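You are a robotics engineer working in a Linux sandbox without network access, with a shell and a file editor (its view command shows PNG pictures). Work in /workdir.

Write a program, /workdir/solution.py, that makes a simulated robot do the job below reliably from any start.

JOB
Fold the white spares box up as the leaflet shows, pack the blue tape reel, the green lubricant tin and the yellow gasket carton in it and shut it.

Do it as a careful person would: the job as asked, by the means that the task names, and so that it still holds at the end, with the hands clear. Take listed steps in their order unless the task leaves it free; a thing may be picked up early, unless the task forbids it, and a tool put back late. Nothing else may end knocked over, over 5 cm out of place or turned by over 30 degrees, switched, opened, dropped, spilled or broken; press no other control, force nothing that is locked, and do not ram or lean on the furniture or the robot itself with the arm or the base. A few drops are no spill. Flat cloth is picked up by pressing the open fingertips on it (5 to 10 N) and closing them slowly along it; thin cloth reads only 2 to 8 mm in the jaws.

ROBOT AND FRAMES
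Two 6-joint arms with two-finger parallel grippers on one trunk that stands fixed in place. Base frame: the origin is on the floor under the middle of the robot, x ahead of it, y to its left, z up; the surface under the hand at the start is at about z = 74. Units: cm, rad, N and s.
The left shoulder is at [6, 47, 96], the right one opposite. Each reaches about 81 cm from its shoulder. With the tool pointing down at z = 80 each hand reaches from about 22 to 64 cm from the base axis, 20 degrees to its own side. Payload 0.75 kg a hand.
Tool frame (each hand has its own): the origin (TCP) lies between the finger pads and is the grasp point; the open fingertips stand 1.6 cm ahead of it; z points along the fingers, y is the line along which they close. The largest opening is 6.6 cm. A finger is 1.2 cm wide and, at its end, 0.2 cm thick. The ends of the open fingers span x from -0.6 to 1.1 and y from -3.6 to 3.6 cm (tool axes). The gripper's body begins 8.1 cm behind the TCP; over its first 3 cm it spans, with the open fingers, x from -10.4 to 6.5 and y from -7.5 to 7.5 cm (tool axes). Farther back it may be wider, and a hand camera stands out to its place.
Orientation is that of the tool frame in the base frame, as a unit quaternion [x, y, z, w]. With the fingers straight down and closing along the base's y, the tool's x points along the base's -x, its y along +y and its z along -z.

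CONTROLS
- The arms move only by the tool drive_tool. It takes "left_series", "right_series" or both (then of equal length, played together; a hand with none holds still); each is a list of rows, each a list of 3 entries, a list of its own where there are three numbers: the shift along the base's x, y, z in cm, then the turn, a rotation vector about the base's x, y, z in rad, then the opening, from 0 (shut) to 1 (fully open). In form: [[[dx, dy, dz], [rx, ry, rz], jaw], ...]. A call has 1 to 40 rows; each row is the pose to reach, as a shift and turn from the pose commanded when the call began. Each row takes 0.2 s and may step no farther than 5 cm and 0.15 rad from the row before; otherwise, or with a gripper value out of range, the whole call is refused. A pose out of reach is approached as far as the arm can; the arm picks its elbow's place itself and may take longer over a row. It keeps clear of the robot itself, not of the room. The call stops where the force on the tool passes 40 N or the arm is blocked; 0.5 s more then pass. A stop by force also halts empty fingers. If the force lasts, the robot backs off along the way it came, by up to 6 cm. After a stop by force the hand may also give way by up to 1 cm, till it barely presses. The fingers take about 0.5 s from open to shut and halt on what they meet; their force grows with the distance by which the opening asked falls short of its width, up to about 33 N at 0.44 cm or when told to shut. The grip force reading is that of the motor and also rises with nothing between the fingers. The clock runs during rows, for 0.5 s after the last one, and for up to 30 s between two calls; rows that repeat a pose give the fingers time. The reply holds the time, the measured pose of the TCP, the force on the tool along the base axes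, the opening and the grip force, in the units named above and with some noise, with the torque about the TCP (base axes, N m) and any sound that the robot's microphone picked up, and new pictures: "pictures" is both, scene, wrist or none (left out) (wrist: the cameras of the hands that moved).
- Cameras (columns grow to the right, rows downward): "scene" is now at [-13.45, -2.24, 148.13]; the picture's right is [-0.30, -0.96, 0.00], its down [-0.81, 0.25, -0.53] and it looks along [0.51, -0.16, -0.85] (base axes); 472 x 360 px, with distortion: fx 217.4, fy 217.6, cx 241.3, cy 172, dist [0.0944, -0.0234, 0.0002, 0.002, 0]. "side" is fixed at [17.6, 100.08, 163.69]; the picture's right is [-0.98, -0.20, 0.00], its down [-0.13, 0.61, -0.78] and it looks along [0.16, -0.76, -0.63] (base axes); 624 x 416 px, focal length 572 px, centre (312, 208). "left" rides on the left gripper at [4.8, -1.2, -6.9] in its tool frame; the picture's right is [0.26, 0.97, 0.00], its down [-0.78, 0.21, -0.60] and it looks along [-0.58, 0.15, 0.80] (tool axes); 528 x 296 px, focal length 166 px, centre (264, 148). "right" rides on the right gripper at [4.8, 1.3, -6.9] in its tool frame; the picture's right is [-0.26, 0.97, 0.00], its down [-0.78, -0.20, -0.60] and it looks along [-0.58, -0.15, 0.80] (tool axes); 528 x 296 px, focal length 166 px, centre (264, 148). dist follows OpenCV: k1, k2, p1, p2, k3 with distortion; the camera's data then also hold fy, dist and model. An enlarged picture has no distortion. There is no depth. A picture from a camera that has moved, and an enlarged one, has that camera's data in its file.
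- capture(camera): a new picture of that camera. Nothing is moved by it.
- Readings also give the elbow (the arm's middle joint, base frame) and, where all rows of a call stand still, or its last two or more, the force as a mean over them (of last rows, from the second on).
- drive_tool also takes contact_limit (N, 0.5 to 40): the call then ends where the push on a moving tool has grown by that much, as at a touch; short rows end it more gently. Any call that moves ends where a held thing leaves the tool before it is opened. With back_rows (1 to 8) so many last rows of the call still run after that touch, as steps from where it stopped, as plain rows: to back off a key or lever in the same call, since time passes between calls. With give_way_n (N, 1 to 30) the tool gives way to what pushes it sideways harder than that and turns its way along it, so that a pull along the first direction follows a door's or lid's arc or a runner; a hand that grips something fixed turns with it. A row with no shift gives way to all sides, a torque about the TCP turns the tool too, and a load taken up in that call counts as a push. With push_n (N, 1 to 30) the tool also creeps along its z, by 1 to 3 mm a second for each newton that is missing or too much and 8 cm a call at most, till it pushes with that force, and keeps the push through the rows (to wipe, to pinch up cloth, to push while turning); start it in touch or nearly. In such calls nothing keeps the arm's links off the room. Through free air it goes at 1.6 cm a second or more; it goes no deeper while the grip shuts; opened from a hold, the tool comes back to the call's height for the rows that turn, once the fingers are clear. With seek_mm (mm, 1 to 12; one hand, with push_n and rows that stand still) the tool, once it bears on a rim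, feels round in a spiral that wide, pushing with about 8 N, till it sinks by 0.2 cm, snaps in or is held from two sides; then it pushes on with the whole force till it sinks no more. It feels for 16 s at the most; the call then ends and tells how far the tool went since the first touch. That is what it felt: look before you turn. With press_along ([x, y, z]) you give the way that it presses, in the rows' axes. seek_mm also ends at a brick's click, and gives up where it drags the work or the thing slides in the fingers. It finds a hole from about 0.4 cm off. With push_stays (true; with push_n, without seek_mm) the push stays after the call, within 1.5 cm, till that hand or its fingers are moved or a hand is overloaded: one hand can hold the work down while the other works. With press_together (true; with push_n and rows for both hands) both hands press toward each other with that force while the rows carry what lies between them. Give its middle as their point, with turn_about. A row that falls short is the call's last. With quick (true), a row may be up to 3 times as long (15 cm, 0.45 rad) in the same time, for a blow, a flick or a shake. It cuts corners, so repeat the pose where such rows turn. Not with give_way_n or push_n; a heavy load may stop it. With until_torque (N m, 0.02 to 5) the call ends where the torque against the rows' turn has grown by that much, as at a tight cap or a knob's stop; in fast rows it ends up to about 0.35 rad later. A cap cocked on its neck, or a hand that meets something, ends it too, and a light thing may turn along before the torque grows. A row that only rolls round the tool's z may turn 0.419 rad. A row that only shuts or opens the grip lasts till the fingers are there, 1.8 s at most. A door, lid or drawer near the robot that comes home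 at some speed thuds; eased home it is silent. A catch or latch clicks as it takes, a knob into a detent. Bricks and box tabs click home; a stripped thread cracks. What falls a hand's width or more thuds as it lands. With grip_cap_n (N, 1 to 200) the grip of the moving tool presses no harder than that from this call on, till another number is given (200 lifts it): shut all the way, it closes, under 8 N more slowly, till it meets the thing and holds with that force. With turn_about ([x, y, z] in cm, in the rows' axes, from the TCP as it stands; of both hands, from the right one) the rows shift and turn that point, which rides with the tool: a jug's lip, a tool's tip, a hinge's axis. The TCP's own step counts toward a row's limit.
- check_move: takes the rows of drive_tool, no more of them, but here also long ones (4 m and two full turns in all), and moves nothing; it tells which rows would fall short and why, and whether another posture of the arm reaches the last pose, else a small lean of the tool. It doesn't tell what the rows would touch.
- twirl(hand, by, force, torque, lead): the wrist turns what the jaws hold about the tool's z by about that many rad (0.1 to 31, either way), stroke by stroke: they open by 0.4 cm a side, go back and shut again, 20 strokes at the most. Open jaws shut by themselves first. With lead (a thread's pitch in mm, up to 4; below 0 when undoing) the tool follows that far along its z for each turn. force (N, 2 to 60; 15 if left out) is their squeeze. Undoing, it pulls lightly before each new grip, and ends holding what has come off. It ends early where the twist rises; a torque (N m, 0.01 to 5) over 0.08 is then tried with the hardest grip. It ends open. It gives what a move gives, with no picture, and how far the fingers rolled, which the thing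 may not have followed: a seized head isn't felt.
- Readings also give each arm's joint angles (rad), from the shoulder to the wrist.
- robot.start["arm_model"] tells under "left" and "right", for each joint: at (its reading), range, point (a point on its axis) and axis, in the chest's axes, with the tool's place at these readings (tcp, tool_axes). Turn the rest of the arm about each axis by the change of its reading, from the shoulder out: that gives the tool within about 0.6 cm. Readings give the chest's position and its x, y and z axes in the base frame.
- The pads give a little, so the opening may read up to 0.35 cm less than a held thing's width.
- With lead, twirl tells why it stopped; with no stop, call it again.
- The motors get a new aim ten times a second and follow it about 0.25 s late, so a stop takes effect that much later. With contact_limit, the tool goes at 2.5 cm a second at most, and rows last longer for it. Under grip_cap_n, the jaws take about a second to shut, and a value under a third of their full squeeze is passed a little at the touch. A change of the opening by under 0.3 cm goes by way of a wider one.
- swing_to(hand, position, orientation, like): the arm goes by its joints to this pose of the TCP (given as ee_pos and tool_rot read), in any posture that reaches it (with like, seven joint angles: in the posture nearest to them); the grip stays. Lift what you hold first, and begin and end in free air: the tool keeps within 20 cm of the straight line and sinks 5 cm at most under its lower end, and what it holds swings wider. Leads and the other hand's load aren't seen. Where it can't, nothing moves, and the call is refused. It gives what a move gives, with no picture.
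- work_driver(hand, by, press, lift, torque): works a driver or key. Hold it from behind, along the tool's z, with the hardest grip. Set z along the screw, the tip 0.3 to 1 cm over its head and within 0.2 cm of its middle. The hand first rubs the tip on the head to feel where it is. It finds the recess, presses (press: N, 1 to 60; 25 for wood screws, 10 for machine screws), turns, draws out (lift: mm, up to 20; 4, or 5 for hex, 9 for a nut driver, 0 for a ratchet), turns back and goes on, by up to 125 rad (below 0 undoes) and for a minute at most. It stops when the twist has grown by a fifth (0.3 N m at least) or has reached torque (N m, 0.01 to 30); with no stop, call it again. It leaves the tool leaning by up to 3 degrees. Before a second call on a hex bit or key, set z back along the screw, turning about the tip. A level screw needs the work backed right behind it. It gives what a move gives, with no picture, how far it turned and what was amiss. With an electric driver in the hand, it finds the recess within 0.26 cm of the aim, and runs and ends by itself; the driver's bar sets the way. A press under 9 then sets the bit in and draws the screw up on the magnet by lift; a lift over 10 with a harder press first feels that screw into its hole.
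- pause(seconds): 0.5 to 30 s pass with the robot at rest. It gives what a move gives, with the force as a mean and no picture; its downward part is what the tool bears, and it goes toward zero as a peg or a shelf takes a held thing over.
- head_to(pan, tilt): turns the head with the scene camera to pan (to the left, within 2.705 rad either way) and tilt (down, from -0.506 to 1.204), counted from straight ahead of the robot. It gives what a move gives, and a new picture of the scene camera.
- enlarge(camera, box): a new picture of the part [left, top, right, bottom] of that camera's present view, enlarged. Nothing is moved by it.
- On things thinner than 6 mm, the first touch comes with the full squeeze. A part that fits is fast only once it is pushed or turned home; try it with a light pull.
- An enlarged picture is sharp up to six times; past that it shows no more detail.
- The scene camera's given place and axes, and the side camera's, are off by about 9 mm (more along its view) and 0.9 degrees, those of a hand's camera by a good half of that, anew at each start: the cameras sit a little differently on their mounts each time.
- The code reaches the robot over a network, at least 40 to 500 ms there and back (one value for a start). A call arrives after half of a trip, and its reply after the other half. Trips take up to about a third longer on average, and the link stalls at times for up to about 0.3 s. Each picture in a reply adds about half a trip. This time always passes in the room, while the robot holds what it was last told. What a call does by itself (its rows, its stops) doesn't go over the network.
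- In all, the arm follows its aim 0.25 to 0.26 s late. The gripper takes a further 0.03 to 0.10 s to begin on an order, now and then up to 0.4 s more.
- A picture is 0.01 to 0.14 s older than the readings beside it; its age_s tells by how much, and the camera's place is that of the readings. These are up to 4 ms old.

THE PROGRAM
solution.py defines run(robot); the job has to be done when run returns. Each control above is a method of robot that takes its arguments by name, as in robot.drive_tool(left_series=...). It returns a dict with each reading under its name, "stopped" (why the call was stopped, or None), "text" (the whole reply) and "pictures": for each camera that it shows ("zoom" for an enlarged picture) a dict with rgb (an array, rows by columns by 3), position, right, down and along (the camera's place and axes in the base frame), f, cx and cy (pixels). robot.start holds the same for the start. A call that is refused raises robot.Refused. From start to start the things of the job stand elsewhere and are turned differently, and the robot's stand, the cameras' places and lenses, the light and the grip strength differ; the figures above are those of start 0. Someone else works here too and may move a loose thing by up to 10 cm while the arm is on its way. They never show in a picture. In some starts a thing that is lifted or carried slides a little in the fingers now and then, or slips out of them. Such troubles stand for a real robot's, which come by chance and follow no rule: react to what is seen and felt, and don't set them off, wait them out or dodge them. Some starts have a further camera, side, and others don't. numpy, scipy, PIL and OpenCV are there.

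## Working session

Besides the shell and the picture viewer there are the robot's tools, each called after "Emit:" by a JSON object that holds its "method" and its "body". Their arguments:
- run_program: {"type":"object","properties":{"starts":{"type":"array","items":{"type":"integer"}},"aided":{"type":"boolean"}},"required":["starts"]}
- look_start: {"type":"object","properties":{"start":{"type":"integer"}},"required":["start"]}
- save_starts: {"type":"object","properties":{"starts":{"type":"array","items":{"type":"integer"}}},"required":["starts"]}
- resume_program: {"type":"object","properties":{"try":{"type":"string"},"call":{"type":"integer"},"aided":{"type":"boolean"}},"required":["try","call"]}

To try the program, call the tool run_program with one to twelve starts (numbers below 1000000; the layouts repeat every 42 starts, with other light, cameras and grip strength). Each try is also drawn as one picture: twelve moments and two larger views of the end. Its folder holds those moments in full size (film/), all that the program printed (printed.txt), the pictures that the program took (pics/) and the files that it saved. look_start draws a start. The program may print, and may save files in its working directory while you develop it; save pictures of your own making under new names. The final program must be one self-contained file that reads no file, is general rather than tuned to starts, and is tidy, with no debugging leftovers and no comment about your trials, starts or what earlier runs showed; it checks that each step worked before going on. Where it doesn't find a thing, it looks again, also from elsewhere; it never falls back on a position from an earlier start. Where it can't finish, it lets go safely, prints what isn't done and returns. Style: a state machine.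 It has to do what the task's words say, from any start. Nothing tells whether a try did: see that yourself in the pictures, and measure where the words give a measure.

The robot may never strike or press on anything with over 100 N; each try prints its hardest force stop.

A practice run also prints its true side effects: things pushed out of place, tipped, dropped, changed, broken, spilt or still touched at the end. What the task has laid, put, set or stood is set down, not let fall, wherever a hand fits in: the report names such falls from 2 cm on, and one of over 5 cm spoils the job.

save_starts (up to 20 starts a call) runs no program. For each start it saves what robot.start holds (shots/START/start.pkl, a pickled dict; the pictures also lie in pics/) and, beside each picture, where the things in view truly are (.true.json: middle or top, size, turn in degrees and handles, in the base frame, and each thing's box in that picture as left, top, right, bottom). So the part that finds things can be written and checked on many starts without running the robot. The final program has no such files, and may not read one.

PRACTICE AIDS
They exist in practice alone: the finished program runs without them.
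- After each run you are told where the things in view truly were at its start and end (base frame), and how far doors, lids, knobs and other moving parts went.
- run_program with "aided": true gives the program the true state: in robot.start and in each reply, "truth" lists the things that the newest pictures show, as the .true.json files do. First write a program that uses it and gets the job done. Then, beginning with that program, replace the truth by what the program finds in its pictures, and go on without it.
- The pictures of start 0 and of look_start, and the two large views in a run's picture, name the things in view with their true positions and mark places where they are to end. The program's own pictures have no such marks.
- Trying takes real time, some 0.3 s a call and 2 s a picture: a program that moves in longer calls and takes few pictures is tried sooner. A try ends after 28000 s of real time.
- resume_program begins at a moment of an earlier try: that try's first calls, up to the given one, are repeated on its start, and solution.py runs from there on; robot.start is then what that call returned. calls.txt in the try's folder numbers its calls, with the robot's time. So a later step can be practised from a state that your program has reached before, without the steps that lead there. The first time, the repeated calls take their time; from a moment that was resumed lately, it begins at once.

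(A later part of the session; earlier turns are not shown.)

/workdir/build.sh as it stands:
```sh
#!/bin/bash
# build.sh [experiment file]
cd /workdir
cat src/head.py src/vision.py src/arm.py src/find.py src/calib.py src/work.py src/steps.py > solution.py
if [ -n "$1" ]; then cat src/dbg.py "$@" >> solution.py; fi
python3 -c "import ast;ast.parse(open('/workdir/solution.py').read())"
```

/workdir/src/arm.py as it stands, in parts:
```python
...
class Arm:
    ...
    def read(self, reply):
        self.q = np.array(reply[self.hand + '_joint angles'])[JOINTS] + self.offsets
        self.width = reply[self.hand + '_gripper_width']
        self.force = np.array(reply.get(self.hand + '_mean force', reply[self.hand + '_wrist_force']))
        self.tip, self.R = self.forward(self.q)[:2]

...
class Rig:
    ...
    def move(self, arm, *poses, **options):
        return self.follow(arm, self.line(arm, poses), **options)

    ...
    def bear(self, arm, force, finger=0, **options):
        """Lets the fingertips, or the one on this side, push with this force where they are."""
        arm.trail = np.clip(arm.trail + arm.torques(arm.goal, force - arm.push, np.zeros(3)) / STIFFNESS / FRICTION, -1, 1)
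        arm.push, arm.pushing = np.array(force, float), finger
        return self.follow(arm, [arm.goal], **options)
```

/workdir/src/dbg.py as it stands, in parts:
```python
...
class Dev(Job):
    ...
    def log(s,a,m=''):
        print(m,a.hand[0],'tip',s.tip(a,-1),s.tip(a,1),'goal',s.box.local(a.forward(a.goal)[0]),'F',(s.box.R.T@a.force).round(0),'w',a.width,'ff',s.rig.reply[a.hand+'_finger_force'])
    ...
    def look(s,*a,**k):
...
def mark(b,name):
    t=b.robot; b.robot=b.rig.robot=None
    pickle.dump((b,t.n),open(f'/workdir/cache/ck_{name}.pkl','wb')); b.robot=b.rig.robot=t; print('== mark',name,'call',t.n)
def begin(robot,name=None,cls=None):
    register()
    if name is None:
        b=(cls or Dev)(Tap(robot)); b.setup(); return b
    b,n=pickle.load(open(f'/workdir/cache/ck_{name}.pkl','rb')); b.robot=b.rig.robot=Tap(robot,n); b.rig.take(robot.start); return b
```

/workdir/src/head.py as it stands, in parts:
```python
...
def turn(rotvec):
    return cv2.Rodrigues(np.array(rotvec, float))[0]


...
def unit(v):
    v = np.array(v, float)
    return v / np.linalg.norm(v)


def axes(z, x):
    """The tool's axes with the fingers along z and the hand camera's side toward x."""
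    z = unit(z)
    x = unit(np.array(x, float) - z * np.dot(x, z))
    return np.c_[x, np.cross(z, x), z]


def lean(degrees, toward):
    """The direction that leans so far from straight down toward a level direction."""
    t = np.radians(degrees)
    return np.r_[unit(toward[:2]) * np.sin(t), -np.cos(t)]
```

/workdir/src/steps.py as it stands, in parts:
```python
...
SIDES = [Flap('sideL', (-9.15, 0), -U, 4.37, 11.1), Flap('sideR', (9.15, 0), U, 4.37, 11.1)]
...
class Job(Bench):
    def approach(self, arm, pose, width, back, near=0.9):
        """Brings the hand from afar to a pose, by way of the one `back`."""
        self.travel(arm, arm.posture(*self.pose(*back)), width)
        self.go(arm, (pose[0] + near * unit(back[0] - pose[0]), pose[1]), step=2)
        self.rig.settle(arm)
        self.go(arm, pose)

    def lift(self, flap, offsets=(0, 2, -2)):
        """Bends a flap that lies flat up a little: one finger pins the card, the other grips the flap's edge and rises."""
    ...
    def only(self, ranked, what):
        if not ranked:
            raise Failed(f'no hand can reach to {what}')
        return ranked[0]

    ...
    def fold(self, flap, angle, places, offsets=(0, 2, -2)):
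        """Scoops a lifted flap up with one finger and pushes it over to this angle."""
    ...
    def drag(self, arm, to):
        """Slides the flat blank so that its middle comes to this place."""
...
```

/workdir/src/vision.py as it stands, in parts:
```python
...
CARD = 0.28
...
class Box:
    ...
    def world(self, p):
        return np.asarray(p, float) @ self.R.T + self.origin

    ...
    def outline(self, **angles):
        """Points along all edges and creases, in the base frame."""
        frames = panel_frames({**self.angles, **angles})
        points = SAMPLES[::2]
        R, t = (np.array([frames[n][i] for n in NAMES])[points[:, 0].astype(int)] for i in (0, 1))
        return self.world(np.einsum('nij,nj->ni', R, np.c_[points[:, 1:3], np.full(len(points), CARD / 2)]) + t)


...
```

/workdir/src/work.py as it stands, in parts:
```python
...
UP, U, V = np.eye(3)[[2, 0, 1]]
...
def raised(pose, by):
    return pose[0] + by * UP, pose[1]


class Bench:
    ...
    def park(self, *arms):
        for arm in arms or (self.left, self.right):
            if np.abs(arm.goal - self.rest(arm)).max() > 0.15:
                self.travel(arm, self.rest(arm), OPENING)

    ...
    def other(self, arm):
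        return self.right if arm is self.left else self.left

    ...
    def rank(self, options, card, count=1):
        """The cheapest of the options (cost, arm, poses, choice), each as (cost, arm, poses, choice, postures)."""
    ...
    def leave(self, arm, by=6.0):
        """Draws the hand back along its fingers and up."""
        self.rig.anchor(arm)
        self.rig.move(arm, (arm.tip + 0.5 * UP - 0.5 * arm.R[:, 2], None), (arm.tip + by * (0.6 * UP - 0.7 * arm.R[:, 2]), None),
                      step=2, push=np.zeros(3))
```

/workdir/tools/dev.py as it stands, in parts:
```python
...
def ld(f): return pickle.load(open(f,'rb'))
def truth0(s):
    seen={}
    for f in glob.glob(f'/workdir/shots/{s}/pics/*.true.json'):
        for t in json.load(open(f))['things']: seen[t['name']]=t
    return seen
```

```bash
cd /workdir && cat src/work.py src/steps.py
```

```text
# ---------------------------------------------------------------- working at the box
UP, U, V = np.eye(3)[[2, 0, 1]]
DOWN = axes(-UP, -U)
TOO_DEAR = 25.0


def straddle(out, tilt, side, sway=0, swing=0):
    """Tool axes with the finger on this side of the tool toward `out`, and higher than the other by the tilt.

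    The hand sways about the line of the tips and swings about the upright (degrees)."""
    t, s, w = np.radians([tilt, sway, swing])
    y = out * np.cos(t) + UP * np.sin(t)
    z = turn(y * s) @ (out * np.sin(t) - UP * np.cos(t))
    return turn(UP * w) @ np.c_[np.cross(side * y, z), side * y, z]


def finger_at(point, R, finger, width=OPENING):
    """The pose in which the fingertip on this side is at the point."""
    return point - finger * width / 2 * R[:, 1], R


def back_off(pose, by):
    return pose[0] - by * pose[1][:, 2], pose[1]


def raised(pose, by):
    return pose[0] + by * UP, pose[1]


class Bench:
    """The robot together with what it knows of the box. Places are in the box frame unless named otherwise."""

    def __init__(self, robot):
        self.robot = robot
        self.rig = Rig(robot)
        self.left, self.right = (self.rig.arms[h] for h in HANDS)
        self.box = self.cal = self.scene = None

    def rest(self, arm):
        return arm.posture(np.array([30, 42 if arm is self.left else -42, 102.0]), DOWN)

    def park(self, *arms):
        for arm in arms or (self.left, self.right):
            if np.abs(arm.goal - self.rest(arm)).max() > 0.15:
                self.travel(arm, self.rest(arm), OPENING)

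    def enlarge(self, points, margin=10):
        px = self.scene.project(points)
        size = np.array(self.scene.rgb.shape[1::-1])
        low, high = np.clip(px.min(0) - margin, 0, size - 20), np.clip(px.max(0) + margin, 20, size)
        return self.robot.enlarge(camera='scene', box=[int(v) for v in (*low, *high)])['pictures']['zoom']

    def calibrate(self):
        rig = self.rig
        self.park()
        self.scene = View(rig.take(self.robot.head_to(pan=0.25, tilt=0.95))['pictures']['scene'])
        self.box, score = find_blank(self.scene)
        outline = np.c_[SAMPLES[:, 1:3], np.zeros(len(SAMPLES))]
        self.cal = cal = Calibration(rig, self.box, self.enlarge(self.box.world(outline)))
        cal.refine([0])
        for arm in rig.arms.values():
            mounts = []
            for q in cal.postures(arm, 5):
                rig.follow(arm, [q], step=3.5, hold=1, pictures='wrist')
                cal.add(arm, rig.reply['pictures'][arm.hand])
                if len(mounts) < 2:
                    pic = self.robot.enlarge(camera=arm.hand, box=[164, 60, 364, 172])['pictures']['zoom']
                    mount, share = camera_on_fingers(arm, pic)
                    if share > 0.85:
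                        mounts.append(mount)
                        cal.fingers[arm.hand] = np.mean(mounts, 0)
                cal.refine([len(cal.shots) - 1])
            self.park(arm)
        print(cal.refine())

    # -- poses in the box frame
    def pose(self, tip, R=None):
        return self.box.world(tip), None if R is None else self.box.R @ R

    def tip(self, arm, finger=0):
        return self.box.local(arm.finger(finger))

    def other(self, arm):
        return self.right if arm is self.left else self.left

    def hand_cost(self, poses, card):
        """What it costs to have the hand's body in these poses, near the table, the stand or the card's points."""
        gaps = [min(clearance(*pose), block_gap(card, pose)) for pose in (self.pose(*pose) for pose in poses)]
        return np.exp((1.0 - min(gaps)) / 0.35)

    def arm_cost(self, arm, poses):
        """How badly the arm would do with these poses, and its postures in them."""
        path = [arm.posture(*self.pose(*poses[0]))]
        for pose in poses[1:]:
            path.append(None if path[-1] is None else arm.solve(*self.pose(*pose), path[-1]))
        if path[-1] is None:
            return np.inf, None
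        q = np.array(path)
        margins = np.abs(arm.limits - q[..., None]).min(2) / [0.05, 0.06, 0.1, 0.2, 0.1, 0.3]
        costs = (3 * np.exp(-margins).sum(1) + np.exp((0.65 - q[:, 2]) / 0.15) + np.exp((0.3 - np.abs(q[:, 4])) / 0.1)
                 + (q[:, 3] / 2) ** 2)
        return costs.max() + 0.5 * np.abs(np.diff(q[:, 3])).sum(), q

    def rank(self, options, card, count=1):
        """The cheapest of the options (cost, arm, poses, choice), each as (cost, arm, poses, choice, postures)."""
        options = sorted(((cost + self.hand_cost(poses, card), *rest, poses, choice) for cost, *rest, poses, choice in options),
                         key=lambda o: o[0])
        best = []
        for cost, arm, poses, choice in options:
            if cost > (best[-1][0] if len(best) == count else TOO_DEAR):
                break
            more, path = self.arm_cost(arm, poses)
            if cost + more < TOO_DEAR:
                best = sorted(best + [(cost + more, arm, poses, choice, path)], key=lambda o: o[0])[:count]
        return best

    def arm_gap(self, arm, q, width, other_q, other_width):
        """How far two arms in these postures stay apart."""
        a, b = arm.forward(q), self.other(arm).forward(other_q)
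        forearms = [np.linspace(m[2][2], m[2][4], 9) for m in (a, b)]
        return min(hand_gap(a[:2], width, b[:2], other_width), block_gap(forearms[0], b[:2]) - 4, block_gap(forearms[1], a[:2]) - 4,
                   np.linalg.norm(forearms[0][:, None] - forearms[1], axis=2).min() - 8)

    def room(self, arm, q, width, card):
        """How far the arm in this posture stays from everything."""
        other, pose = self.other(arm), arm.forward(q)[:2]
        return min(clearance(*pose), block_gap(card, pose, np.vstack([BLOCKS, finger_blocks(width)])), pose[0][2] - TABLE - 2.5,
                   self.arm_gap(arm, q, width, other.q, other.width))

    def travel(self, arm, q, width=None):
        """Goes by the joints to a posture in free air, by way of higher ones if need be."""
        width = arm.jaw * OPENING if width is None else width
        card = self.box.outline() if self.box else np.zeros((1, 3))
        wide = max(width, arm.width)

        def lifted(posture, by):
            return posture - by * np.array([0, 0.02, 0, 0, 0, 0])

        ways = [[q]] + [[lifted(arm.goal, by), lifted(q, by), q] for by in (5, 10, 18)]
        ways += [[lifted(arm.goal, by), self.rest(arm), lifted(q, by), q] for by in (0, 10)]
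        needed = min(1.5, self.room(arm, q, wide, card) - 0.3, self.room(arm, arm.goal, wide, card) - 0.3)
        best = (-np.inf, None)
        for way in ways:
            stops = [arm.goal] + way
            room = min(self.room(arm, p, wide, card) for a, b in zip(stops, stops[1:])
                       for p in np.linspace(a, b, int(np.abs(b - a).max() / 0.1) + 2))
            best = max(best, (room, way), key=lambda b: b[0])
            if room >= needed:
                break
        if len(best[1]) > 1: print('   travel via', len(best[1]), round(best[0], 1), round(needed, 1))
        stopped = self.rig.follow(arm, best[1], step=3.5, width=width, push=np.zeros(3), hold=1)
        self.rig.anchor(arm)
        if stopped:
            raise Failed(f'the {arm.hand} hand met something on its way')

    def go(self, arm, *poses, **options):
        return self.rig.move(arm, *[self.pose(*pose) for pose in poses], **options)

    def trace(self, arm, poses, widths=None, pushes=None, **options):
        """Goes through poses that lie close together, each with its opening and push."""
        path = [arm.goal]
        for pose in poses:
            path.append(self.rig.line(arm, [self.pose(*pose)], path[-1])[-1])
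        return self.rig.follow(arm, path[1:], width=widths, push=None if pushes is None else pushes @ self.box.R.T, **options)

    def bear(self, arm, force, finger=0, **options):
        return self.rig.bear(arm, self.box.R @ np.array(force, float), finger, **options)

    def leave(self, arm, by=6.0):
        """Draws the hand back along its fingers and up."""
        self.rig.anchor(arm)
        self.rig.move(arm, (arm.tip + 0.5 * UP - 0.5 * arm.R[:, 2], None), (arm.tip + by * (0.6 * UP - 0.7 * arm.R[:, 2]), None),
                      step=2, push=np.zeros(3))


# ---------------------------------------------------------------- the folds
PIN_FORCE, PINCH_FORCE, HOLD_FORCE = 24.0, 14.0, 20.0
CREASE_STIFFNESS = 0.05         # N cm for each degree of spring and each cm of crease


def spring(angle, rest=0.0):
    """By how many degrees a crease springs back from this angle."""
    return float(np.clip(angle - rest, 0, 7.6 + 0.39 * angle))


class Flap:
    """A panel at the rim of the blank: the middle of its crease, the way out from there, its length and width."""

    def __init__(self, name, crease, out, length, width):
        self.name, self.out, self.length, self.width = name, out, length, width
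        self.crease, self.along = np.array([*crease, CARD / 2]), np.cross(UP, out)

    def normal(self, angle):
        """The way in which its outer face is pushed to fold it."""
        return UP * np.cos(np.radians(angle)) - self.out * np.sin(np.radians(angle))

    def face(self, angle, radius, offset):
        return self.crease + offset * self.along + radius * self.normal(angle - 90) - CARD / 2 * self.normal(angle)


SIDES = [Flap('sideL', (-9.15, 0), -U, 4.37, 11.1), Flap('sideR', (9.15, 0), U, 4.37, 11.1)]
WINGS = [Flap('wingL', (-8.7, 16.7), -U, 3.55, 9.5), Flap('wingR', (8.7, 16.7), U, 3.55, 9.5)]
FRONT = Flap('inner', (0, -10.22), -V, 4.7, 17.6)
TUCK = Flap('flap', (0, 21.0), V, 3.45, 16.4)


class Job(Bench):
    def approach(self, arm, pose, width, back, near=0.9):
        """Brings the hand from afar to a pose, by way of the one `back`."""
        self.travel(arm, arm.posture(*self.pose(*back)), width)
        self.go(arm, (pose[0] + near * unit(back[0] - pose[0]), pose[1]), step=2)
        self.rig.settle(arm)
        self.go(arm, pose)

    def lift(self, flap, offsets=(0, 2, -2)):
        """Bends a flap that lies flat up a little: one finger pins the card, the other grips the flap's edge and rises."""
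        tilt, top = -3.5, 38
        options = []
        for offset in offsets:
            pin = flap.crease + offset * flap.along - (OPENING - flap.length - 0.5) * flap.out + CARD / 2 * UP
            for arm, side, sway in product((self.left, self.right), (1, -1), (0, 7, -7)):
                first, last = (finger_at(pin, straddle(flap.out, t, side, sway), -side, w) for t, w in ((tilt, OPENING), (top, 5)))
                options.append((0.1 * abs(offset) + 0.2 * abs(sway), arm, [raised(first, 6), first, last], (pin, side, sway)))
        cost, arm, poses, (pin, side, sway), _ = self.only(self.rank(options, self.box.outline()), 'lift the ' + flap.name)
        print('   lift', flap.name, arm.hand, round(cost, 1), pin, side, sway)

        def pivot(moves, asked, **options):
            return self.trace(arm, [finger_at(pin, straddle(flap.out, t, side, sway), -side, w) for t, w in moves], asked, **options)

        self.park(self.other(arm))
        self.approach(arm, poses[1], OPENING, poses[0])
        self.bear(arm, -PIN_FORCE * UP)
        for _ in range(4):
            drop = (self.tip(arm, -side) - self.tip(arm, side))[2]
            if 0.26 < drop < 0.36:
                break
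            tilt += np.clip((drop - 0.31) * 14, -2.5, 2.5)
            pivot([(tilt, OPENING)], OPENING); self.log(arm, 'level')
        self.rig.grip(arm, 0, grip_cap_n=PINCH_FORCE); self.log(arm, 'shut')
        pin[:2] = self.tip(arm, -side)[:2]
        arm.push, arm.pushing = self.box.R @ (-PIN_FORCE * UP - 2 * flap.out), -side
        for tilt in (8, 22, top):
            pivot([(tilt, arm.width - 0.05)], 0, step=0.6); self.log(arm)
            if arm.width < flap.length - 0.6:
                break
        self.rig.anchor(arm)
        pin[:2] = self.tip(arm, -side)[:2]
        pivot([(tilt, w) for w in np.linspace(arm.width, OPENING, 4)[1:]], np.linspace(arm.width, OPENING, 4)[1:], pushes=-4 * UP)
        self.leave(arm)

    def only(self, ranked, what):
        if not ranked:
            raise Failed(f'no hand can reach to {what}')
        return ranked[0]

    def pair(self, options, width, places, card, what):
        """The best way to work with one hand while the shut other one holds the card down on one of the places."""
        holds, best = {}, (TOO_DEAR,)
        for cost, arm, poses, choice, path in self.rank(options, card, 6):
            other = self.other(arm)
            if other not in holds:
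                holds[other] = self.holds(other, places, card)
            for hold in holds[other]:
                if cost + hold[0] > best[0]:
                    break
                gap = min(self.arm_gap(arm, q, width, hold[4][1], 0) for q in path)
                total = cost + hold[0] + np.exp((2.0 - gap) / 0.5)
                if total < best[0]:
                    best = (total, arm, poses, choice, hold[2], cost, hold[0], gap)
        if len(best) == 1:
            raise Failed(f'the two hands cannot reach to {what}')
        print('   pair', what, best[1].hand, np.round([best[0], *best[5:]], 1), best[3], 'hold', best[4][1][0], best[4][1][1][:, 2], best[4][1][1][:, 0])
        return best[1:5]

    def holds(self, arm, places, card):
        options = []
        for cost, place in places:
            reach = self.box.R.T @ unit((self.box.world(place) - arm.points[0]) * [1, 1, 0])
            for slant, swing in [(10, 0)] + list(product((22, 32), (0, 0.6, -0.6, 1.2, -1.2))) + [(40, 0), (40, 0.5), (40, -0.5)]:
                toward = turn(UP * swing) @ reach
                for roll in np.radians([0, 45, 90, 135, 180, 225, 270, 315]):
                    pose = (place + 0.15 * UP, axes(lean(slant, toward), turn(UP * roll) @ toward))
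                    options.append((cost + (slant / 45) ** 2, arm, [back_off(raised(pose, 3), 4), pose], None))
        return self.rank(options, card, 120)

    def hold(self, arm, poses, against):
        """Presses the card onto the table, and a little against the way in which it will be pushed."""
        self.approach(arm, poses[1], 0, poses[0])
        self.bear(arm, -HOLD_FORCE * UP - against); self.log(arm, 'hold')

    def fold(self, flap, angle, places, offsets=(0, 2, -2)):
        """Scoops a lifted flap up with one finger and pushes it over to this angle."""
        start, slant, radius = self.box.angles[flap.name], 45, flap.length - 1.0
        angles = np.linspace(start, angle, 16)

        def stroke(offset, side, swing):
            R = straddle(flap.out, -slant, side, 0, swing)
            points = [flap.face(a, flap.length, offset) + R[:, 2] if a < 90 - slant else flap.face(a, radius, offset) for a in angles]
            points[0][2] = max(points[0][2], 0.3)
            entry = np.r_[(flap.face(start, flap.length, offset) + flap.out)[:2], points[0][2]]
            return [finger_at(p, R, side) for p in [entry + 5 * UP, entry] + points]

        options = [(0.1 * abs(offset) + (swing / 20) ** 2, arm, stroke(offset, side, swing)[:2] + stroke(offset, side, swing)[7::5], (offset, side, swing))
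                   for offset, arm, side, swing in product(offsets, (self.left, self.right), (1, -1), (0, 15, -15, 30, -30))]
        card = np.vstack([self.box.outline(**{flap.name: a}) for a in (start, 90, angle)])
        arm, _, choice, hold = self.pair(options, OPENING, places, card, 'fold the ' + flap.name)
        other, side, poses = self.other(arm), choice[1], stroke(*choice)
        self.park(arm)
        self.hold(other, hold, -4 * flap.out)
        self.approach(arm, poses[1], OPENING, poses[0]); self.log(arm)
        pushes = np.array([flap.normal(max(a, 30)) * spring(a, start) * CREASE_STIFFNESS * flap.width / radius for a in angles])
        arm.pushing = side
        for part in np.array_split(np.arange(len(angles)), 4):
            self.trace(arm, [poses[2 + i] for i in part], OPENING, pushes[part]); self.log(arm, round(angles[part[-1]])); self.log(other); self.peek()
        self.rig.settle(arm, 0.25, 2); self.log(arm); self.peek()
        self.trace(arm, poses[:8:-1], OPENING, pushes[:6:-1] * np.linspace(0.7, 0, 9)[:, None], step=1.5)
        self.leave(arm)
        self.leave(other)

    def fold_ear(self, name, angle):
        """Sweeps an ear of a standing side round with the shut fingertips."""
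        su, sv = (1 if name[-1] == 'R' else -1), (1 if name[-2] == 'B' else -1)
        angles = np.linspace(self.box.angles[name] - 25, angle, 19)
        frames = [panel_frames({**self.box.angles, name: a})[name] for a in angles]

        def stroke(R):
            poses = []
            for F, t in frames:
                point, normal = F @ [su * 12.0, sv * 9.0, 0] + t, F[:, 2]
                poses.append((point - normal * (0.2 + 0.6 * abs(normal @ R[:, 0]) + 0.4 * abs(normal @ R[:, 1])), R))
            return [raised(poses[0], 5)] + poses

        options = []
        for arm, roll in product((self.left, self.right), np.radians(np.arange(0, 360, 45))):
            reach = self.box.R.T @ unit((self.box.world([su * 9, sv * 6, 0]) - arm.points[0]) * [1, 1, 0])
            for slant, toward in ((0, reach), (12, reach), (24, reach), (12, -su * U), (24, -su * U)):
                R = axes(lean(slant, toward), turn(UP * roll) @ U)
                options.append(((slant / 20) ** 2, arm, stroke(R)[:1] + stroke(R)[1::6], R))
        places = [(0.03 * (6 + su * u), np.array([u, v, CARD])) for u in (-su * 6, -su * 3, 0) for v in (-2.5, 2.5)]
        arm, _, R, hold = self.pair(options, 0, places, self.box.outline(), 'fold the ' + name)
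        other, poses = self.other(arm), stroke(R)
        self.park(arm)
        self.hold(other, hold, 0 * U)
        self.approach(arm, poses[1], 0, poses[0]); self.log(arm)
        pushes = np.array([F[:, 2] * spring(a) * CREASE_STIFFNESS * 4.0 / 3.4 for a, (F, _) in zip(angles, frames)])
        for part in np.array_split(np.arange(len(angles)), 3):
            self.trace(arm, [poses[1 + i] for i in part], 0, pushes[part]); self.log(arm, round(angles[part[-1]])); self.peek()
        self.rig.settle(arm, 0.25, 2); self.log(arm); self.peek()
        self.trace(arm, poses[:11:-1], 0, np.zeros(3), step=1.5)
        self.leave(arm)
        self.leave(other)

    def drag(self, arm, to):
        """Slides the flat blank so that its middle comes to this place."""
        R = self.box.R.T @ axes(-UP, [-1, 0, 0])
        pose = (np.array([0, 3, CARD]), R)
        self.approach(arm, pose, 3.0, raised(pose, 6))
        self.rig.bear(arm, -12 * UP); self.log(arm)
        goal = arm.tip + np.r_[to - self.box.origin[:2], 0]
        for _ in range(20):
            way = (goal - arm.tip) * [1, 1, 0]
            if np.linalg.norm(way) < 0.4:
                break
            self.rig.move(arm, (arm.tip + way * min(1, 4 / np.linalg.norm(way)), None), step=0.8, push=4 * unit(way) - 12 * UP); self.log(arm)
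        self.leave(arm)
```

```bash
cd /workdir && cat src/dbg.py /tmp/e.py src/find.py; cat tools/p.sh tools/zm.sh tools/dev.py
```

```text
import pickle, os
np.set_printoptions(precision=2,suppress=True,linewidth=200)
def save(o,n): pickle.dump(o,open(n+'.pkl','wb'))
def truth(r):
    t=r.get('truth') or []
    return {x['name']:x for x in (t['things'] if isinstance(t,dict) else t)}
class Dev(Job):
    def setup(s):
        key='/workdir/cache/'+'_'.join(str(v) for v in s.robot.start['right_ee_pos'])+'.pkl'
        s.cams=dict(s.robot.start['pictures']); s.T={}; s.now={}
        if not os.path.exists(key):
            s.calibrate()
            pickle.dump(([(a.offsets,a.mount) for a in (s.left,s.right)],s.cal.scene,s.box.origin,s.box.yaw,s.cal.fingers),open(key,'wb'))
        else:
            A,sc,o,yaw,fi=pickle.load(open(key,'rb'))
            for a,(off,m) in zip((s.left,s.right),A): a.offsets,a.mount=off,m; a.read(s.robot.start); a.restart()
            s.scene=View(s.rig.take(s.robot.head_to(pan=0.25,tilt=0.95))['pictures']['scene'])
            s.box=Box(o,yaw); s.cal=Calibration(s.rig,s.box,None); s.cal.scene=sc; s.cal.fingers=fi
        s.off=s.box.origin-np.r_[truth(s.robot.start)['white spares box']['centre'][:2],s.box.origin[2]] if truth(s.robot.start) else 0
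        print('box',s.off,s.box.origin,np.degrees(s.box.yaw).round(1))
    def log(s,a,m=''):
        print(m,a.hand[0],'tip',s.tip(a,-1),s.tip(a,1),'goal',s.box.local(a.forward(a.goal)[0]),'F',(s.box.R.T@a.force).round(0),'w',a.width,'ff',s.rig.reply[a.hand+'_finger_force'])
    def see(s,at=(0,0,2),rad=16,cam='side'):
        v=View(s.cams[cam]) if cam=='side' else s.scene
        P=s.box.world(at); q=v.project(P); w=v.f[0]*rad/((P-v.eye)@v.R[:,2]); H,W=v.rgb.shape[:2]; h=w*H/W
        x=np.clip(q[0],w,W-w); y=np.clip(q[1],h,H-h)
        r=s.robot.enlarge(camera=cam,box=[int(x-w),int(y-h),int(x+w),int(y+h)]); s.tell(r); return r
    def tell(s,r):
        T=truth(r); s.T.update(T); b=T.get('white spares box')
        now={SHORT[n[17:]]:t['now'] for n,t in T.items() if 'now' in t and 'spares' in n}; s.now.update(now)
        if T: print('   see',b and (b['centre'],b['yaw'],b['tilt']),{k:round(v) for k,v in now.items() if abs(v)>0.6})
    def peek(s,at=(0,0,2),rad=17):
        s.see(at,rad,'side' if 'side' in s.cams else 'scene')
    def look(s,*a,**k):
        P=s.box.world([[u,v,w] for u in(-14,14) for v in (-16,25) for w in (0,5)])
        px=s.scene.project(P); size=np.array(s.scene.rgb.shape[1::-1]); lo,hi=np.clip(px.min(0)-5,0,size-20),np.clip(px.max(0)+5,20,size)
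        r=s.robot.enlarge(camera='scene',box=[int(v) for v in (*lo,*hi)]); s.tell(r); T=truth(r)
        save((s.box.origin,s.box.R,s.box.angles,s.cal.scene,r['pictures']['zoom'],T,[(a.q,a.width,a.offsets) for a in (s.left,s.right)]),f'look{s.robot.n:03d}')
        t=T['white spares box']; s.box.angles.update(s.now); fr=panel_frames(s.box.angles)
        ax=[np.arctan2(x['axis'][1],x['axis'][0])-np.arctan2(*PANELS[SHORT[n[17:]]][2][::-1]) for n,x in T.items() if 'now' in x and 'spares' in n and SHORT[n[17:]] in('back','front','sideL','sideR','lid','flap')]
        yaw=np.angle(np.mean(np.exp(1j*np.array(ax)))) if ax else np.radians(t['yaw'])
        s.box.origin=np.r_[t['centre'][:2],s.box.origin[2]]+s.off; s.box.R=turn([0,0,yaw])
SHORT={'back wall':'back','left back ear':'earBL','right back ear':'earBR','left front ear':'earFL','right front ear':'earFR','left side':'sideL','right side':'sideR','lid':'lid','left lid wing':'wingL','right lid wing':'wingR','front wall':'front','wall top':'top','inner wall':'inner','lid flap':'flap'}
class Tap:
    def __init__(s,robot,n=0): s.r=robot; s.n=n; s.start=robot.start; s.Refused=robot.Refused
    def __getattr__(s,k):
        f=getattr(s.r,k)
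        def g(**a):
            s.n+=1; r=f(**a)
            for l in r.get('text','').split('\n'):
                if any(w in l for w in ('sound','hear','click','thud')): print('   SOUND',s.n,l[:200])
            if r.get('stopped'): print('   STOP',s.n,r['stopped'][:110])
            return r
        return g
def register():
    import sys,types
    m=sys.modules['sol']=types.ModuleType('sol')
    for k,v in list(globals().items()):
        if isinstance(v,type) and v.__module__ in (__name__,'sol'): v.__module__='sol'; setattr(m,k,v)
def mark(b,name):
    t=b.robot; b.robot=b.rig.robot=None
    pickle.dump((b,t.n),open(f'/workdir/cache/ck_{name}.pkl','wb')); b.robot=b.rig.robot=t; print('== mark',name,'call',t.n)
def begin(robot,name=None,cls=None):
    register()
    if name is None:
        b=(cls or Dev)(Tap(robot)); b.setup(); return b
    b,n=pickle.load(open(f'/workdir/cache/ck_{name}.pkl','rb')); b.robot=b.rig.robot=Tap(robot,n); b.rig.take(robot.start); return b
def run(robot):
    b=begin(robot); rig=b.rig; L,Rr=b.left,b.right; robot=b.robot
    b.park(); b.drag(Rr,np.array([35,3])); b.park(); b.look(); mark(b,'a')
    for f in SIDES:
        for _ in range(3):
            b.lift(f); b.look()
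            if b.box.angles[f.name]>9: break
        mark(b,'l'+f.name)
        b.fold(f,136,[(0.05*(6+u),f.out*u+v*V+CARD*UP) for u in (-6,-3,0) for v in (-3,0,3)]); b.park(); b.look(); mark(b,f.name)


# ---------------------------------------------------------------- finding the blank
MAP_X, MAP_Y, MAP_STEP = (5.0, 80.0), (-40.0, 65.0), 0.25


def map_points(height):
    x, y = np.meshgrid(np.arange(*MAP_X, MAP_STEP), np.arange(*MAP_Y, MAP_STEP), indexing='ij')
    return np.dstack([x, y, np.full_like(x, height)])


def find_blank(view):
    """The flat blank, as the turn and place at which its outline best parts white from table brown."""
    px = view.project(map_points(TABLE + CARD))
    light, brown = view.sample(view.light, px), view.sample(view.brown, px)
    seen = view.inside(px)
    white_level = np.percentile(light[seen], 95)
    white = (light > white_level - 0.45) & seen
    table = (brown > np.median(brown[white]) + 0.25) & ~white & seen
    half = int(30 / MAP_STEP)
    white, table = (np.pad(m.astype(np.float32), half) for m in (white, table))
    best = (-np.inf,)
    for yaw in np.radians(np.arange(-180, 180, 4)):
        shape = np.zeros((2 * half + 1,) * 2, np.uint8)
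        for _, _, _, outline in PANELS.values():
            corners = np.array(outline) @ turn([0, 0, yaw])[:2, :2].T / MAP_STEP + half
            cv2.fillPoly(shape, [np.round(corners[:, ::-1]).astype(np.int32)], 1)
        ring = (cv2.dilate(shape, np.ones((13, 13), np.uint8)) - shape).astype(np.float32)
        shape = shape.astype(np.float32)
        score = (cv2.matchTemplate(white, 0.3 * shape - ring, cv2.TM_CCORR)
                 + cv2.matchTemplate(table, ring - 1.5 * shape, cv2.TM_CCORR))
        i, j = np.unravel_index(np.argmax(score), score.shape)
        if score[i, j] > best[0]:
            best = (score[i, j], MAP_X[0] + i * MAP_STEP, MAP_Y[0] + j * MAP_STEP, yaw)
    return Box([best[1], best[2], TABLE], best[3]), best[0] * MAP_STEP ** 2
#!/bin/bash
d=${RUN:-$(ls -d /workdir/runs/* | sort -V | tail -1)}
sed -n "${1:-1},${2:-999}p" $d/printed.txt | sed 's/  */ /g; s/\[ /[/g; s/ \]/]/g' | cut -c1-${3:-170}
#!/bin/bash
# montage of zooms of latest run: cols scale [first last]
d=${RUN:-$(ls -d /workdir/runs/* | sort -V | tail -1)}
python3 /workdir/tools/mont.py /tmp/m.png $1 $2 $(ls $d/pics/*${PAT:-zoom}*.png | sed -n "${3:-1},${4:-99}p")
import pickle, os, time, glob, sys, json
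for _f in ('head','vision','arm','find','calib','work','steps'):
    if os.path.exists(f'/workdir/src/{_f}.py'): exec(open(f'/workdir/src/{_f}.py').read())
np.set_printoptions(precision=2,suppress=True,linewidth=200)
def draw(box,view,sc=1.5):
    im=cv2.resize(view.rgb,None,fx=sc,fy=sc,interpolation=cv2.INTER_CUBIC)
    k,w,px,n,t=visible_edges(box,view)
    for p,tt in zip(px,t): cv2.circle(im,tuple(np.round(((p+.5)*sc-.5)*8).astype(int)),9,(255,0,0) if tt else (0,90,255),-1,cv2.LINE_AA,3)
    return im
def sheet(ims,n,out='/tmp/m.png'):
    H=max(i.shape[0] for i in ims);W=max(i.shape[1] for i in ims)
    o=np.zeros((H*((len(ims)+n-1)//n),W*n,3),np.uint8)
    for i,m in enumerate(ims): o[(i//n)*H:(i//n)*H+m.shape[0],(i%n)*W:(i%n)*W+m.shape[1]]=m
    cv2.imwrite(out,o[...,::-1])
def ld(f): return pickle.load(open(f,'rb'))
def truth0(s):
    seen={}
    for f in glob.glob(f'/workdir/shots/{s}/pics/*.true.json'):
        for t in json.load(open(f))['things']: seen[t['name']]=t
    return seen
```

View /workdir/start0/pics/000_side.png

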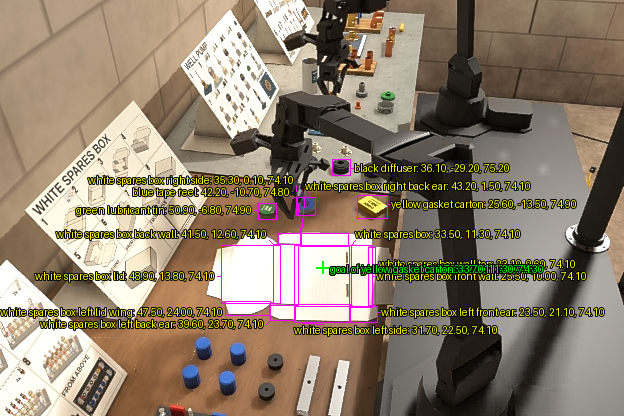

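```bash
cd /workdir && ls; ls runs | tail -5; ls cache; ls /tmp/*.png | head -30; python3 - <<'E'
exec(open('tools/dev.py').read())
for s in range(42):
    T=truth0(s)
    b=T['white spares box']
    o=[np.round(T[n]['centre'][:2]).astype(int).tolist() if n in T else None for n in ('blue tape reel','green lubricant tin','yellow gasket carton')]
    print(s,np.round(b['centre'][:2]).astype(int),round(b['yaw']),o, 'side' in ld(f'shots/{s}/start.pkl')['pictures'])
E
```

```text
build.sh
cache
pics
runs
shots
solution.py
src
start0
tools
028_start10
029_start10
030_start10
031_start10
032_start31
32.56_-13.54_99.67.pkl
35.35_-31.07_99.8.pkl
ck_a.pkl
ck_b.pkl
ck_sideL.pkl
ck_sideR.pkl
/tmp/m.png
0 [34 11] -81 [[42, -11], [51, -7], [26, -14]] True
1 [37 11] -86 [[36, -11], [50, -6], [58, -14]] True
2 [28 19] -116 [[26, 0], [54, -3], [38, -4]] True
3 [33 18] -125 [[57, -3], [48, -12], [31, -4]] True
4 [30 12] -97 [[32, -9], [58, -9], [42, -13]] True
5 [34 28] -73 [[50, 9], [39, 7], [33, -1]] True
6 [35 12] -88 [[34, -9], [57, -10], [48, -4]] True
7 [30 14] -122 [[42, -12], [25, -6], [51, -8]] True
8 [36 15] -66 [[23, 0], [37, -2], [46, -9]] True
9 [27 20] -79 [[31, 0], [50, 8], [42, 0]] True
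10 [45 10] 3 [[32, -7], [45, -12], [62, -13]] True
11 [32 15] -51 [[37, -7], [55, 5], [50, -4]] True
12 [27  4] -87 [[57, -17], [55, -8], [36, -13]] True
13 [32 17] -111 [[24, -3], [42, -6], [52, -3]] True
14 [37 14] -86 [[28, -6], [47, -12], [36, -16]] True
15 [37 13] -72 [[35, -10], [54, -11], [26, -7]] True
16 [30 28] -81 [[28, 5], [56, 5], [39, 8]] True
17 [35 29] -71 [[37, 5], [47, 11], [58, 9]] True
18 [24 16] -76 [[36, 0], [51, 5], [45, -2]] True
19 [38 15] -96 [[34, -9], [56, -4], [45, -10]] True
20 [30  8] -86 [[33, -12], [47, -18], [56, -17]] True
21 [32 14] -94 [[25, -6], [55, -3], [42, -11]] True
22 [32 12] -97 [[25, -14], [36, -9], [57, -9]] True
23 [45 30] -61 [[48, 10], [43, -3], [59, 13]] True
24 [36 18] -67 [[29, -9], [45, -1], [55, 7]] True
25 [36 18] -112 [[44, -9], [33, -4], [55, -3]] True
26 [36 22] -90 [[28, 3], [55, 5], [40, 0]] True
27 [41 15] -26 [[31, -3], [54, -10], [45, -10]] True
28 [37 15] -94 [[30, -6], [54, -10], [39, -5]] True
29 [32 20] -87 [[41, -1], [51, -4], [60, 5]] True
30 [30 22] -96 [[36, -3], [55, 7], [53, -3]] True
31 [34  0] -74 [[50, -18], [35, -20], [58, -19]] True
32 [43 23] -71 [[50, 1], [38, -5], [38, 3]] True
33 [40 14] -61 [[35, -14], [56, 1], [44, -8]] True
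34 [38  9] -92 [[37, -9], [58, -14], [50, -12]] True
35 [32 11] -97 [[48, -9], [58, -5], [36, -12]] True
36 [38 13] -98 [[27, -6], [50, -8], [38, -9]] True
37 [38 15] -103 [[43, -6], [54, -6], [35, -5]] True
38 [33 21] -60 [[24, 2], [46, -2], [35, -4]] True
39 [37 13] -89 [[47, -5], [36, -11], [46, -14]] True
40 [36  9] -93 [[63, -10], [55, -13], [34, -13]] True
41 [32  8] -52 [[38, -10], [54, 2], [47, -13]] True
```

```bash
cd /workdir && python3 - <<'E'
s=open('src/steps.py').read()
i=s.index("    def drag(self")
s=s[:i]+'''    def drag(self, to):
        """Slides the blank, pressing on its base, so that its middle comes to this place."""
        way = self.box.R.T @ np.r_[to - self.box.origin[:2], 0]
        options = []
        for arm, u, slant, roll in product((self.left, self.right), (0, 4, -4), (0, 12, 24), np.radians(np.arange(0, 360, 45))):
            place = np.array([u, 3, CARD + 0.1])
            reach = self.box.R.T @ unit((self.box.world(place) - arm.points[0]) * [1, 1, 0])
            pose = (place, axes(lean(slant, reach), turn(UP * roll) @ reach))
            options.append((0.3 * abs(u) + (slant / 20) ** 2, arm, [raised(pose, 6), pose, (place + way, pose[1])], None))
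        _, arm, poses, _, _ = self.only(self.rank(options, self.box.outline()), 'slide the blank')
        self.park(self.other(arm))
        self.approach(arm, poses[1], 0, poses[0])
        self.rig.bear(arm, -12 * UP); self.log(arm)
        goal = arm.tip + self.box.R @ way
        for _ in range(20):
            way = (goal - arm.tip) * [1, 1, 0]
            if np.linalg.norm(way) < 0.4:
                break
            self.rig.move(arm, (arm.tip + way * min(1, 4 / np.linalg.norm(way)), None), step=0.8, push=4 * unit(way) - 12 * UP); self.log(arm)
        self.leave(arm)
'''
open('src/steps.py','w').write(s)
E
cat > /tmp/e.py <<'E'
def run(robot):
    b=begin(robot); rig=b.rig; L,Rr=b.left,b.right; robot=b.robot
    b.park(); b.drag(np.array([35,3])); b.park(); b.look(); mark(b,'a')
    for f in SIDES:
        for _ in range(3):
            b.lift(f); b.look()
            if b.box.angles[f.name]>9: break
        mark(b,'l'+f.name)
        b.fold(f,136,[(0.05*(6+u),f.out*u+v*V+CARD*UP) for u in (-6,-3,0) for v in (-3,0,3)]); b.park(); b.look(); mark(b,f.name)
E
./build.sh /tmp/e.py
```

```text
(no output)
```

Emit:
{"method": "run_program", "body": {"starts": [31], "aided": true}}

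```text
start 31: the program ran to its end; ended at 221 s after 109 calls; force stops 2, the hardest at 40 N; side effects: none; picture: runs/033_start31/film.png
truly, at the start (base frame, cm): white spares box middle [33.6, -0.5, 74.1], turned -74.0 degrees; blue tape reel middle [49.9, -18.2, 74.8], turned -95.0 degrees; white spares box inside top [33.7, -0.5, 74.3], turned -74.0 degrees; green lubricant tin middle [34.8, -20.5, 74.9], turned -124.0 degrees; yellow gasket carton middle [58.3, -18.8, 74.9], turned 120.0 degrees; black diffuser middle [36.1, -34.2, 75.2], turned -90.0 degrees; black diffuser middle [27.3, -34.2, 75.2], turned -90.0 degrees; black diffuser middle [44.9, -34.2, 75.2], turned -90.0 degrees; white spares box back wall middle [41.3, 1.8, 74.1], turned to -0.0 degrees (shut 90.0, open 0.0); white spares box left side middle [30.4, 10.3, 74.1], turned to 0.0 degrees (shut 90.0, open 0.0); white spares box left back ear middle [38.1, 12.6, 74.1], turned to 0.0 degrees (shut 90.0, open 0.0); cream impeller middle [36.1, -43.0, 75.0], turned -73.0 degrees; white spares box front wall middle [25.8, -2.8, 74.1], turned to -0.0 degrees (shut 90.0, open 0.0); white spares box left front ear middle [22.4, 8.0, 74.1], turned to -0.0 degrees (shut 90.0, open 0.0); white spares box wall top middle [23.4, -3.5, 74.1], turned to -0.0 degrees (shut 90.0, open 0.0); cream impeller middle [27.3, -43.0, 75.0], turned -90.0 degrees
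truly, at the end (base frame, cm): white spares box middle [32.3, 1.5, 74.1], turned -80.0 degrees; blue tape reel middle [49.9, -18.2, 74.8], turned -95.0 degrees; white spares box inside top [32.5, 1.5, 74.3], turned -80.0 degrees; green lubricant tin middle [34.8, -20.5, 74.9], turned -124.0 degrees; yellow gasket carton middle [58.3, -18.8, 74.9], turned 120.0 degrees; black diffuser middle [27.3, -34.2, 75.2], turned -90.0 degrees; cream impeller middle [27.3, -43.0, 75.0], turned -90.0 degrees; clamp bridge middle [30.8, 35.0, 74.7], turned 0.0 degrees; clamp bridge middle [25.3, 35.0, 74.7], turned 0.0 degrees; black diffuser middle [36.1, -34.2, 75.2], turned -90.0 degrees; cream impeller middle [36.1, -43.0, 75.0], turned -73.0 degrees; black thumb knob middle [37.8, 38.2, 74.9], turned -90.0 degrees; black thumb knob middle [37.8, 31.8, 74.9], turned -90.0 degrees; blue valve cap middle [45.0, 38.2, 75.7], turned -90.0 degrees; black diffuser middle [44.9, -34.2, 75.2], turned -90.0 degrees; cream impeller middle [44.9, -43.0, 75.0], turned -56.0 degrees
truly, parts that move: white spares box back wall turns from 90 (shut) to 0 (open) degrees: -0 at the start, -0 to 0.3 on the way, 0 at the end; white spares box left side turns from 90 (shut) to 0 (open) degrees: 0 at the start, 0 to 141.3 on the way, 77.8 at the end; white spares box left back ear turns from 90 (shut) to 0 (open) degrees: 0 at the start, -14.8 to 0.4 on the way, -1.1 at the end; white spares box front wall turns from 90 (shut) to 0 (open) degrees: -0 at the start, -0 to 0.3 on the way, 0.1 at the end; white spares box left front ear turns from 90 (shut) to 0 (open) degrees: -0 at the start, -14.8 to 0.4 on the way, -1.2 at the end; white spares box wall top turns from 90 (shut) to 0 (open)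 degrees: -0 at the start, -0 to -0 on the way, -0 at the end; white spares box right side turns from 90 (shut) to 0 (open) degrees: 0 at the start, 0 to 96.9 on the way, 51.5 at the end; white spares box right back ear turns from 90 (shut) to 0 (open) degrees: 0 at the start, 0 to 0.6 on the way, 0.6 at the end
 74.1], -77.0, 0) {}
== mark sideL call 70
   lift sideR right 1.0 [ 7.42 -2.    0.28] -1 0
shut r tip [13.68 -1.89  0.  ] [ 7.87 -2.05  0.27] goal [10.72 -2.01  0.08] F [ 0. -1. 29.] w 5.82 ff 13.0
 r tip [13.5  -2.    1.04] [ 7.83 -2.07  0.27] goal [10.73 -2.05  0.68] F [ 9. -4. 26.] w 5.72 ff 13.0
 r tip [12.83 -2.13  2.08] [ 7.55 -2.01  0.23] goal [10.5  -2.05  1.34] F [10. -1. 30.] w 5.59 ff 13.7
   STOP 78 stopped in row 7 (right hand): the force on the tool passed its limit at 40 N (the readings are from after the
 r tip [12.79 -1.98  3.26] [ 7.03 -1.81  0.34] goal [ 9.91 -1.9   1.8 ] F [-4.  4.  6.] w 6.46 ff 0.1
   see ([32.6, 1.3, 74.1], -79.0, 0) {'sideR': 14, 'sideL': 78, 'earFL': -1, 'earBL': -1}
== mark lsideR call 81
   pair fold the sideR right [0.8 0.6 0.1 3.4] (0, -1, 0) hold [-6.    3.    0.43] [ 0.16  0.08 -0.98] [ 0.43 -0.9  -0.  ]
hold l tip [-5.87  3.01  0.28] [-5.87  3.01  0.28] goal [-6.01  3.    0.43] F [-4.  3. 22.] w 0.0 ff 4.0
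 r tip [14.28  0.06  0.51] [9.63 0.02 5.18] goal [12.09 -0.01  2.71] F [ 1. -2.  3.] w 6.59 ff 0.1
39 r tip [11.65  0.1   2.37] [7.08 0.27 7.11] goal [ 9.61 -0.    4.39] F [ 4.  0. -6.] w 6.59 ff 0.1
 l tip [-5.85  2.99  0.28] [-5.85  2.99  0.28] goal [-6.01  3.    0.43] F [-3.  2. 21.] w 0.0 ff 4.4
   see ([32.6, 1.3, 74.1], -79.0, 0) {'sideR': 45, 'sideL': 78, 'earBL': -1, 'earFL': -1}
71 r tip [ 8.83 -0.59  3.93] [ 4.35 -0.45  8.77] goal [ 8.04 -0.    5.62] F [ 3. -0. -4.] w 6.59 ff 0.0
 l tip [-5.85  2.88  0.27] [-5.85  2.88  0.27] goal [-6.01  3.    0.43] F [-4.  3. 22.] w 0.0 ff 4.3
   see ([32.5, 1.3, 74.1], -80.0, 0) {'sideL': 78, 'sideR': 97, 'earBL': -1, 'earFL': -1}
104 r tip [ 5.48 -2.05  4.25] [ 1.02 -2.06  9.11] goal [ 6.16 -0.    5.78] F [ 3. -4.  1.] w 6.59 ff 0.0
 l tip [-5.84  2.86  0.27] [-5.84  2.86  0.27] goal [-6.01  3.    0.43] F [-3.  3. 20.] w 0.0 ff 4.7
   see ([32.5, 1.3, 74.1], -80.0, 0) {'sideL': 78, 'earBL': -1, 'sideR': 52, 'earFL': -1}
136 r tip [ 4.87 -2.32  2.32] [ 0.24 -2.38  7.02] goal [ 4.49 -0.    4.91] F [ 4. -4.  2.] w 6.59 ff 0.1
 l tip [-5.84  2.86  0.27] [-5.84  2.86  0.27] goal [-6.01  3.    0.43] F [-3.  2. 21.] w 0.0 ff 3.8
   see ([32.5, 1.3, 74.1], -80.0, 0) {'sideL': 78, 'earBL': -1, 'sideR': 52, 'earFL': -1}
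 r tip [6.55 0.03 2.62] [ 1.89 -0.01  7.27] goal [ 4.49 -0.    4.91] F [-4.  5. -4.] w 6.59 ff 0.1
   see ([32.5, 1.3, 74.1], -80.0, 0) {'sideL': 78, 'earBL': -1, 'sideR': 52, 'earFL': -1}
   see ([32.3, 1.5, 74.1], -80.0, 0) {}
== mark sideR call 109
```

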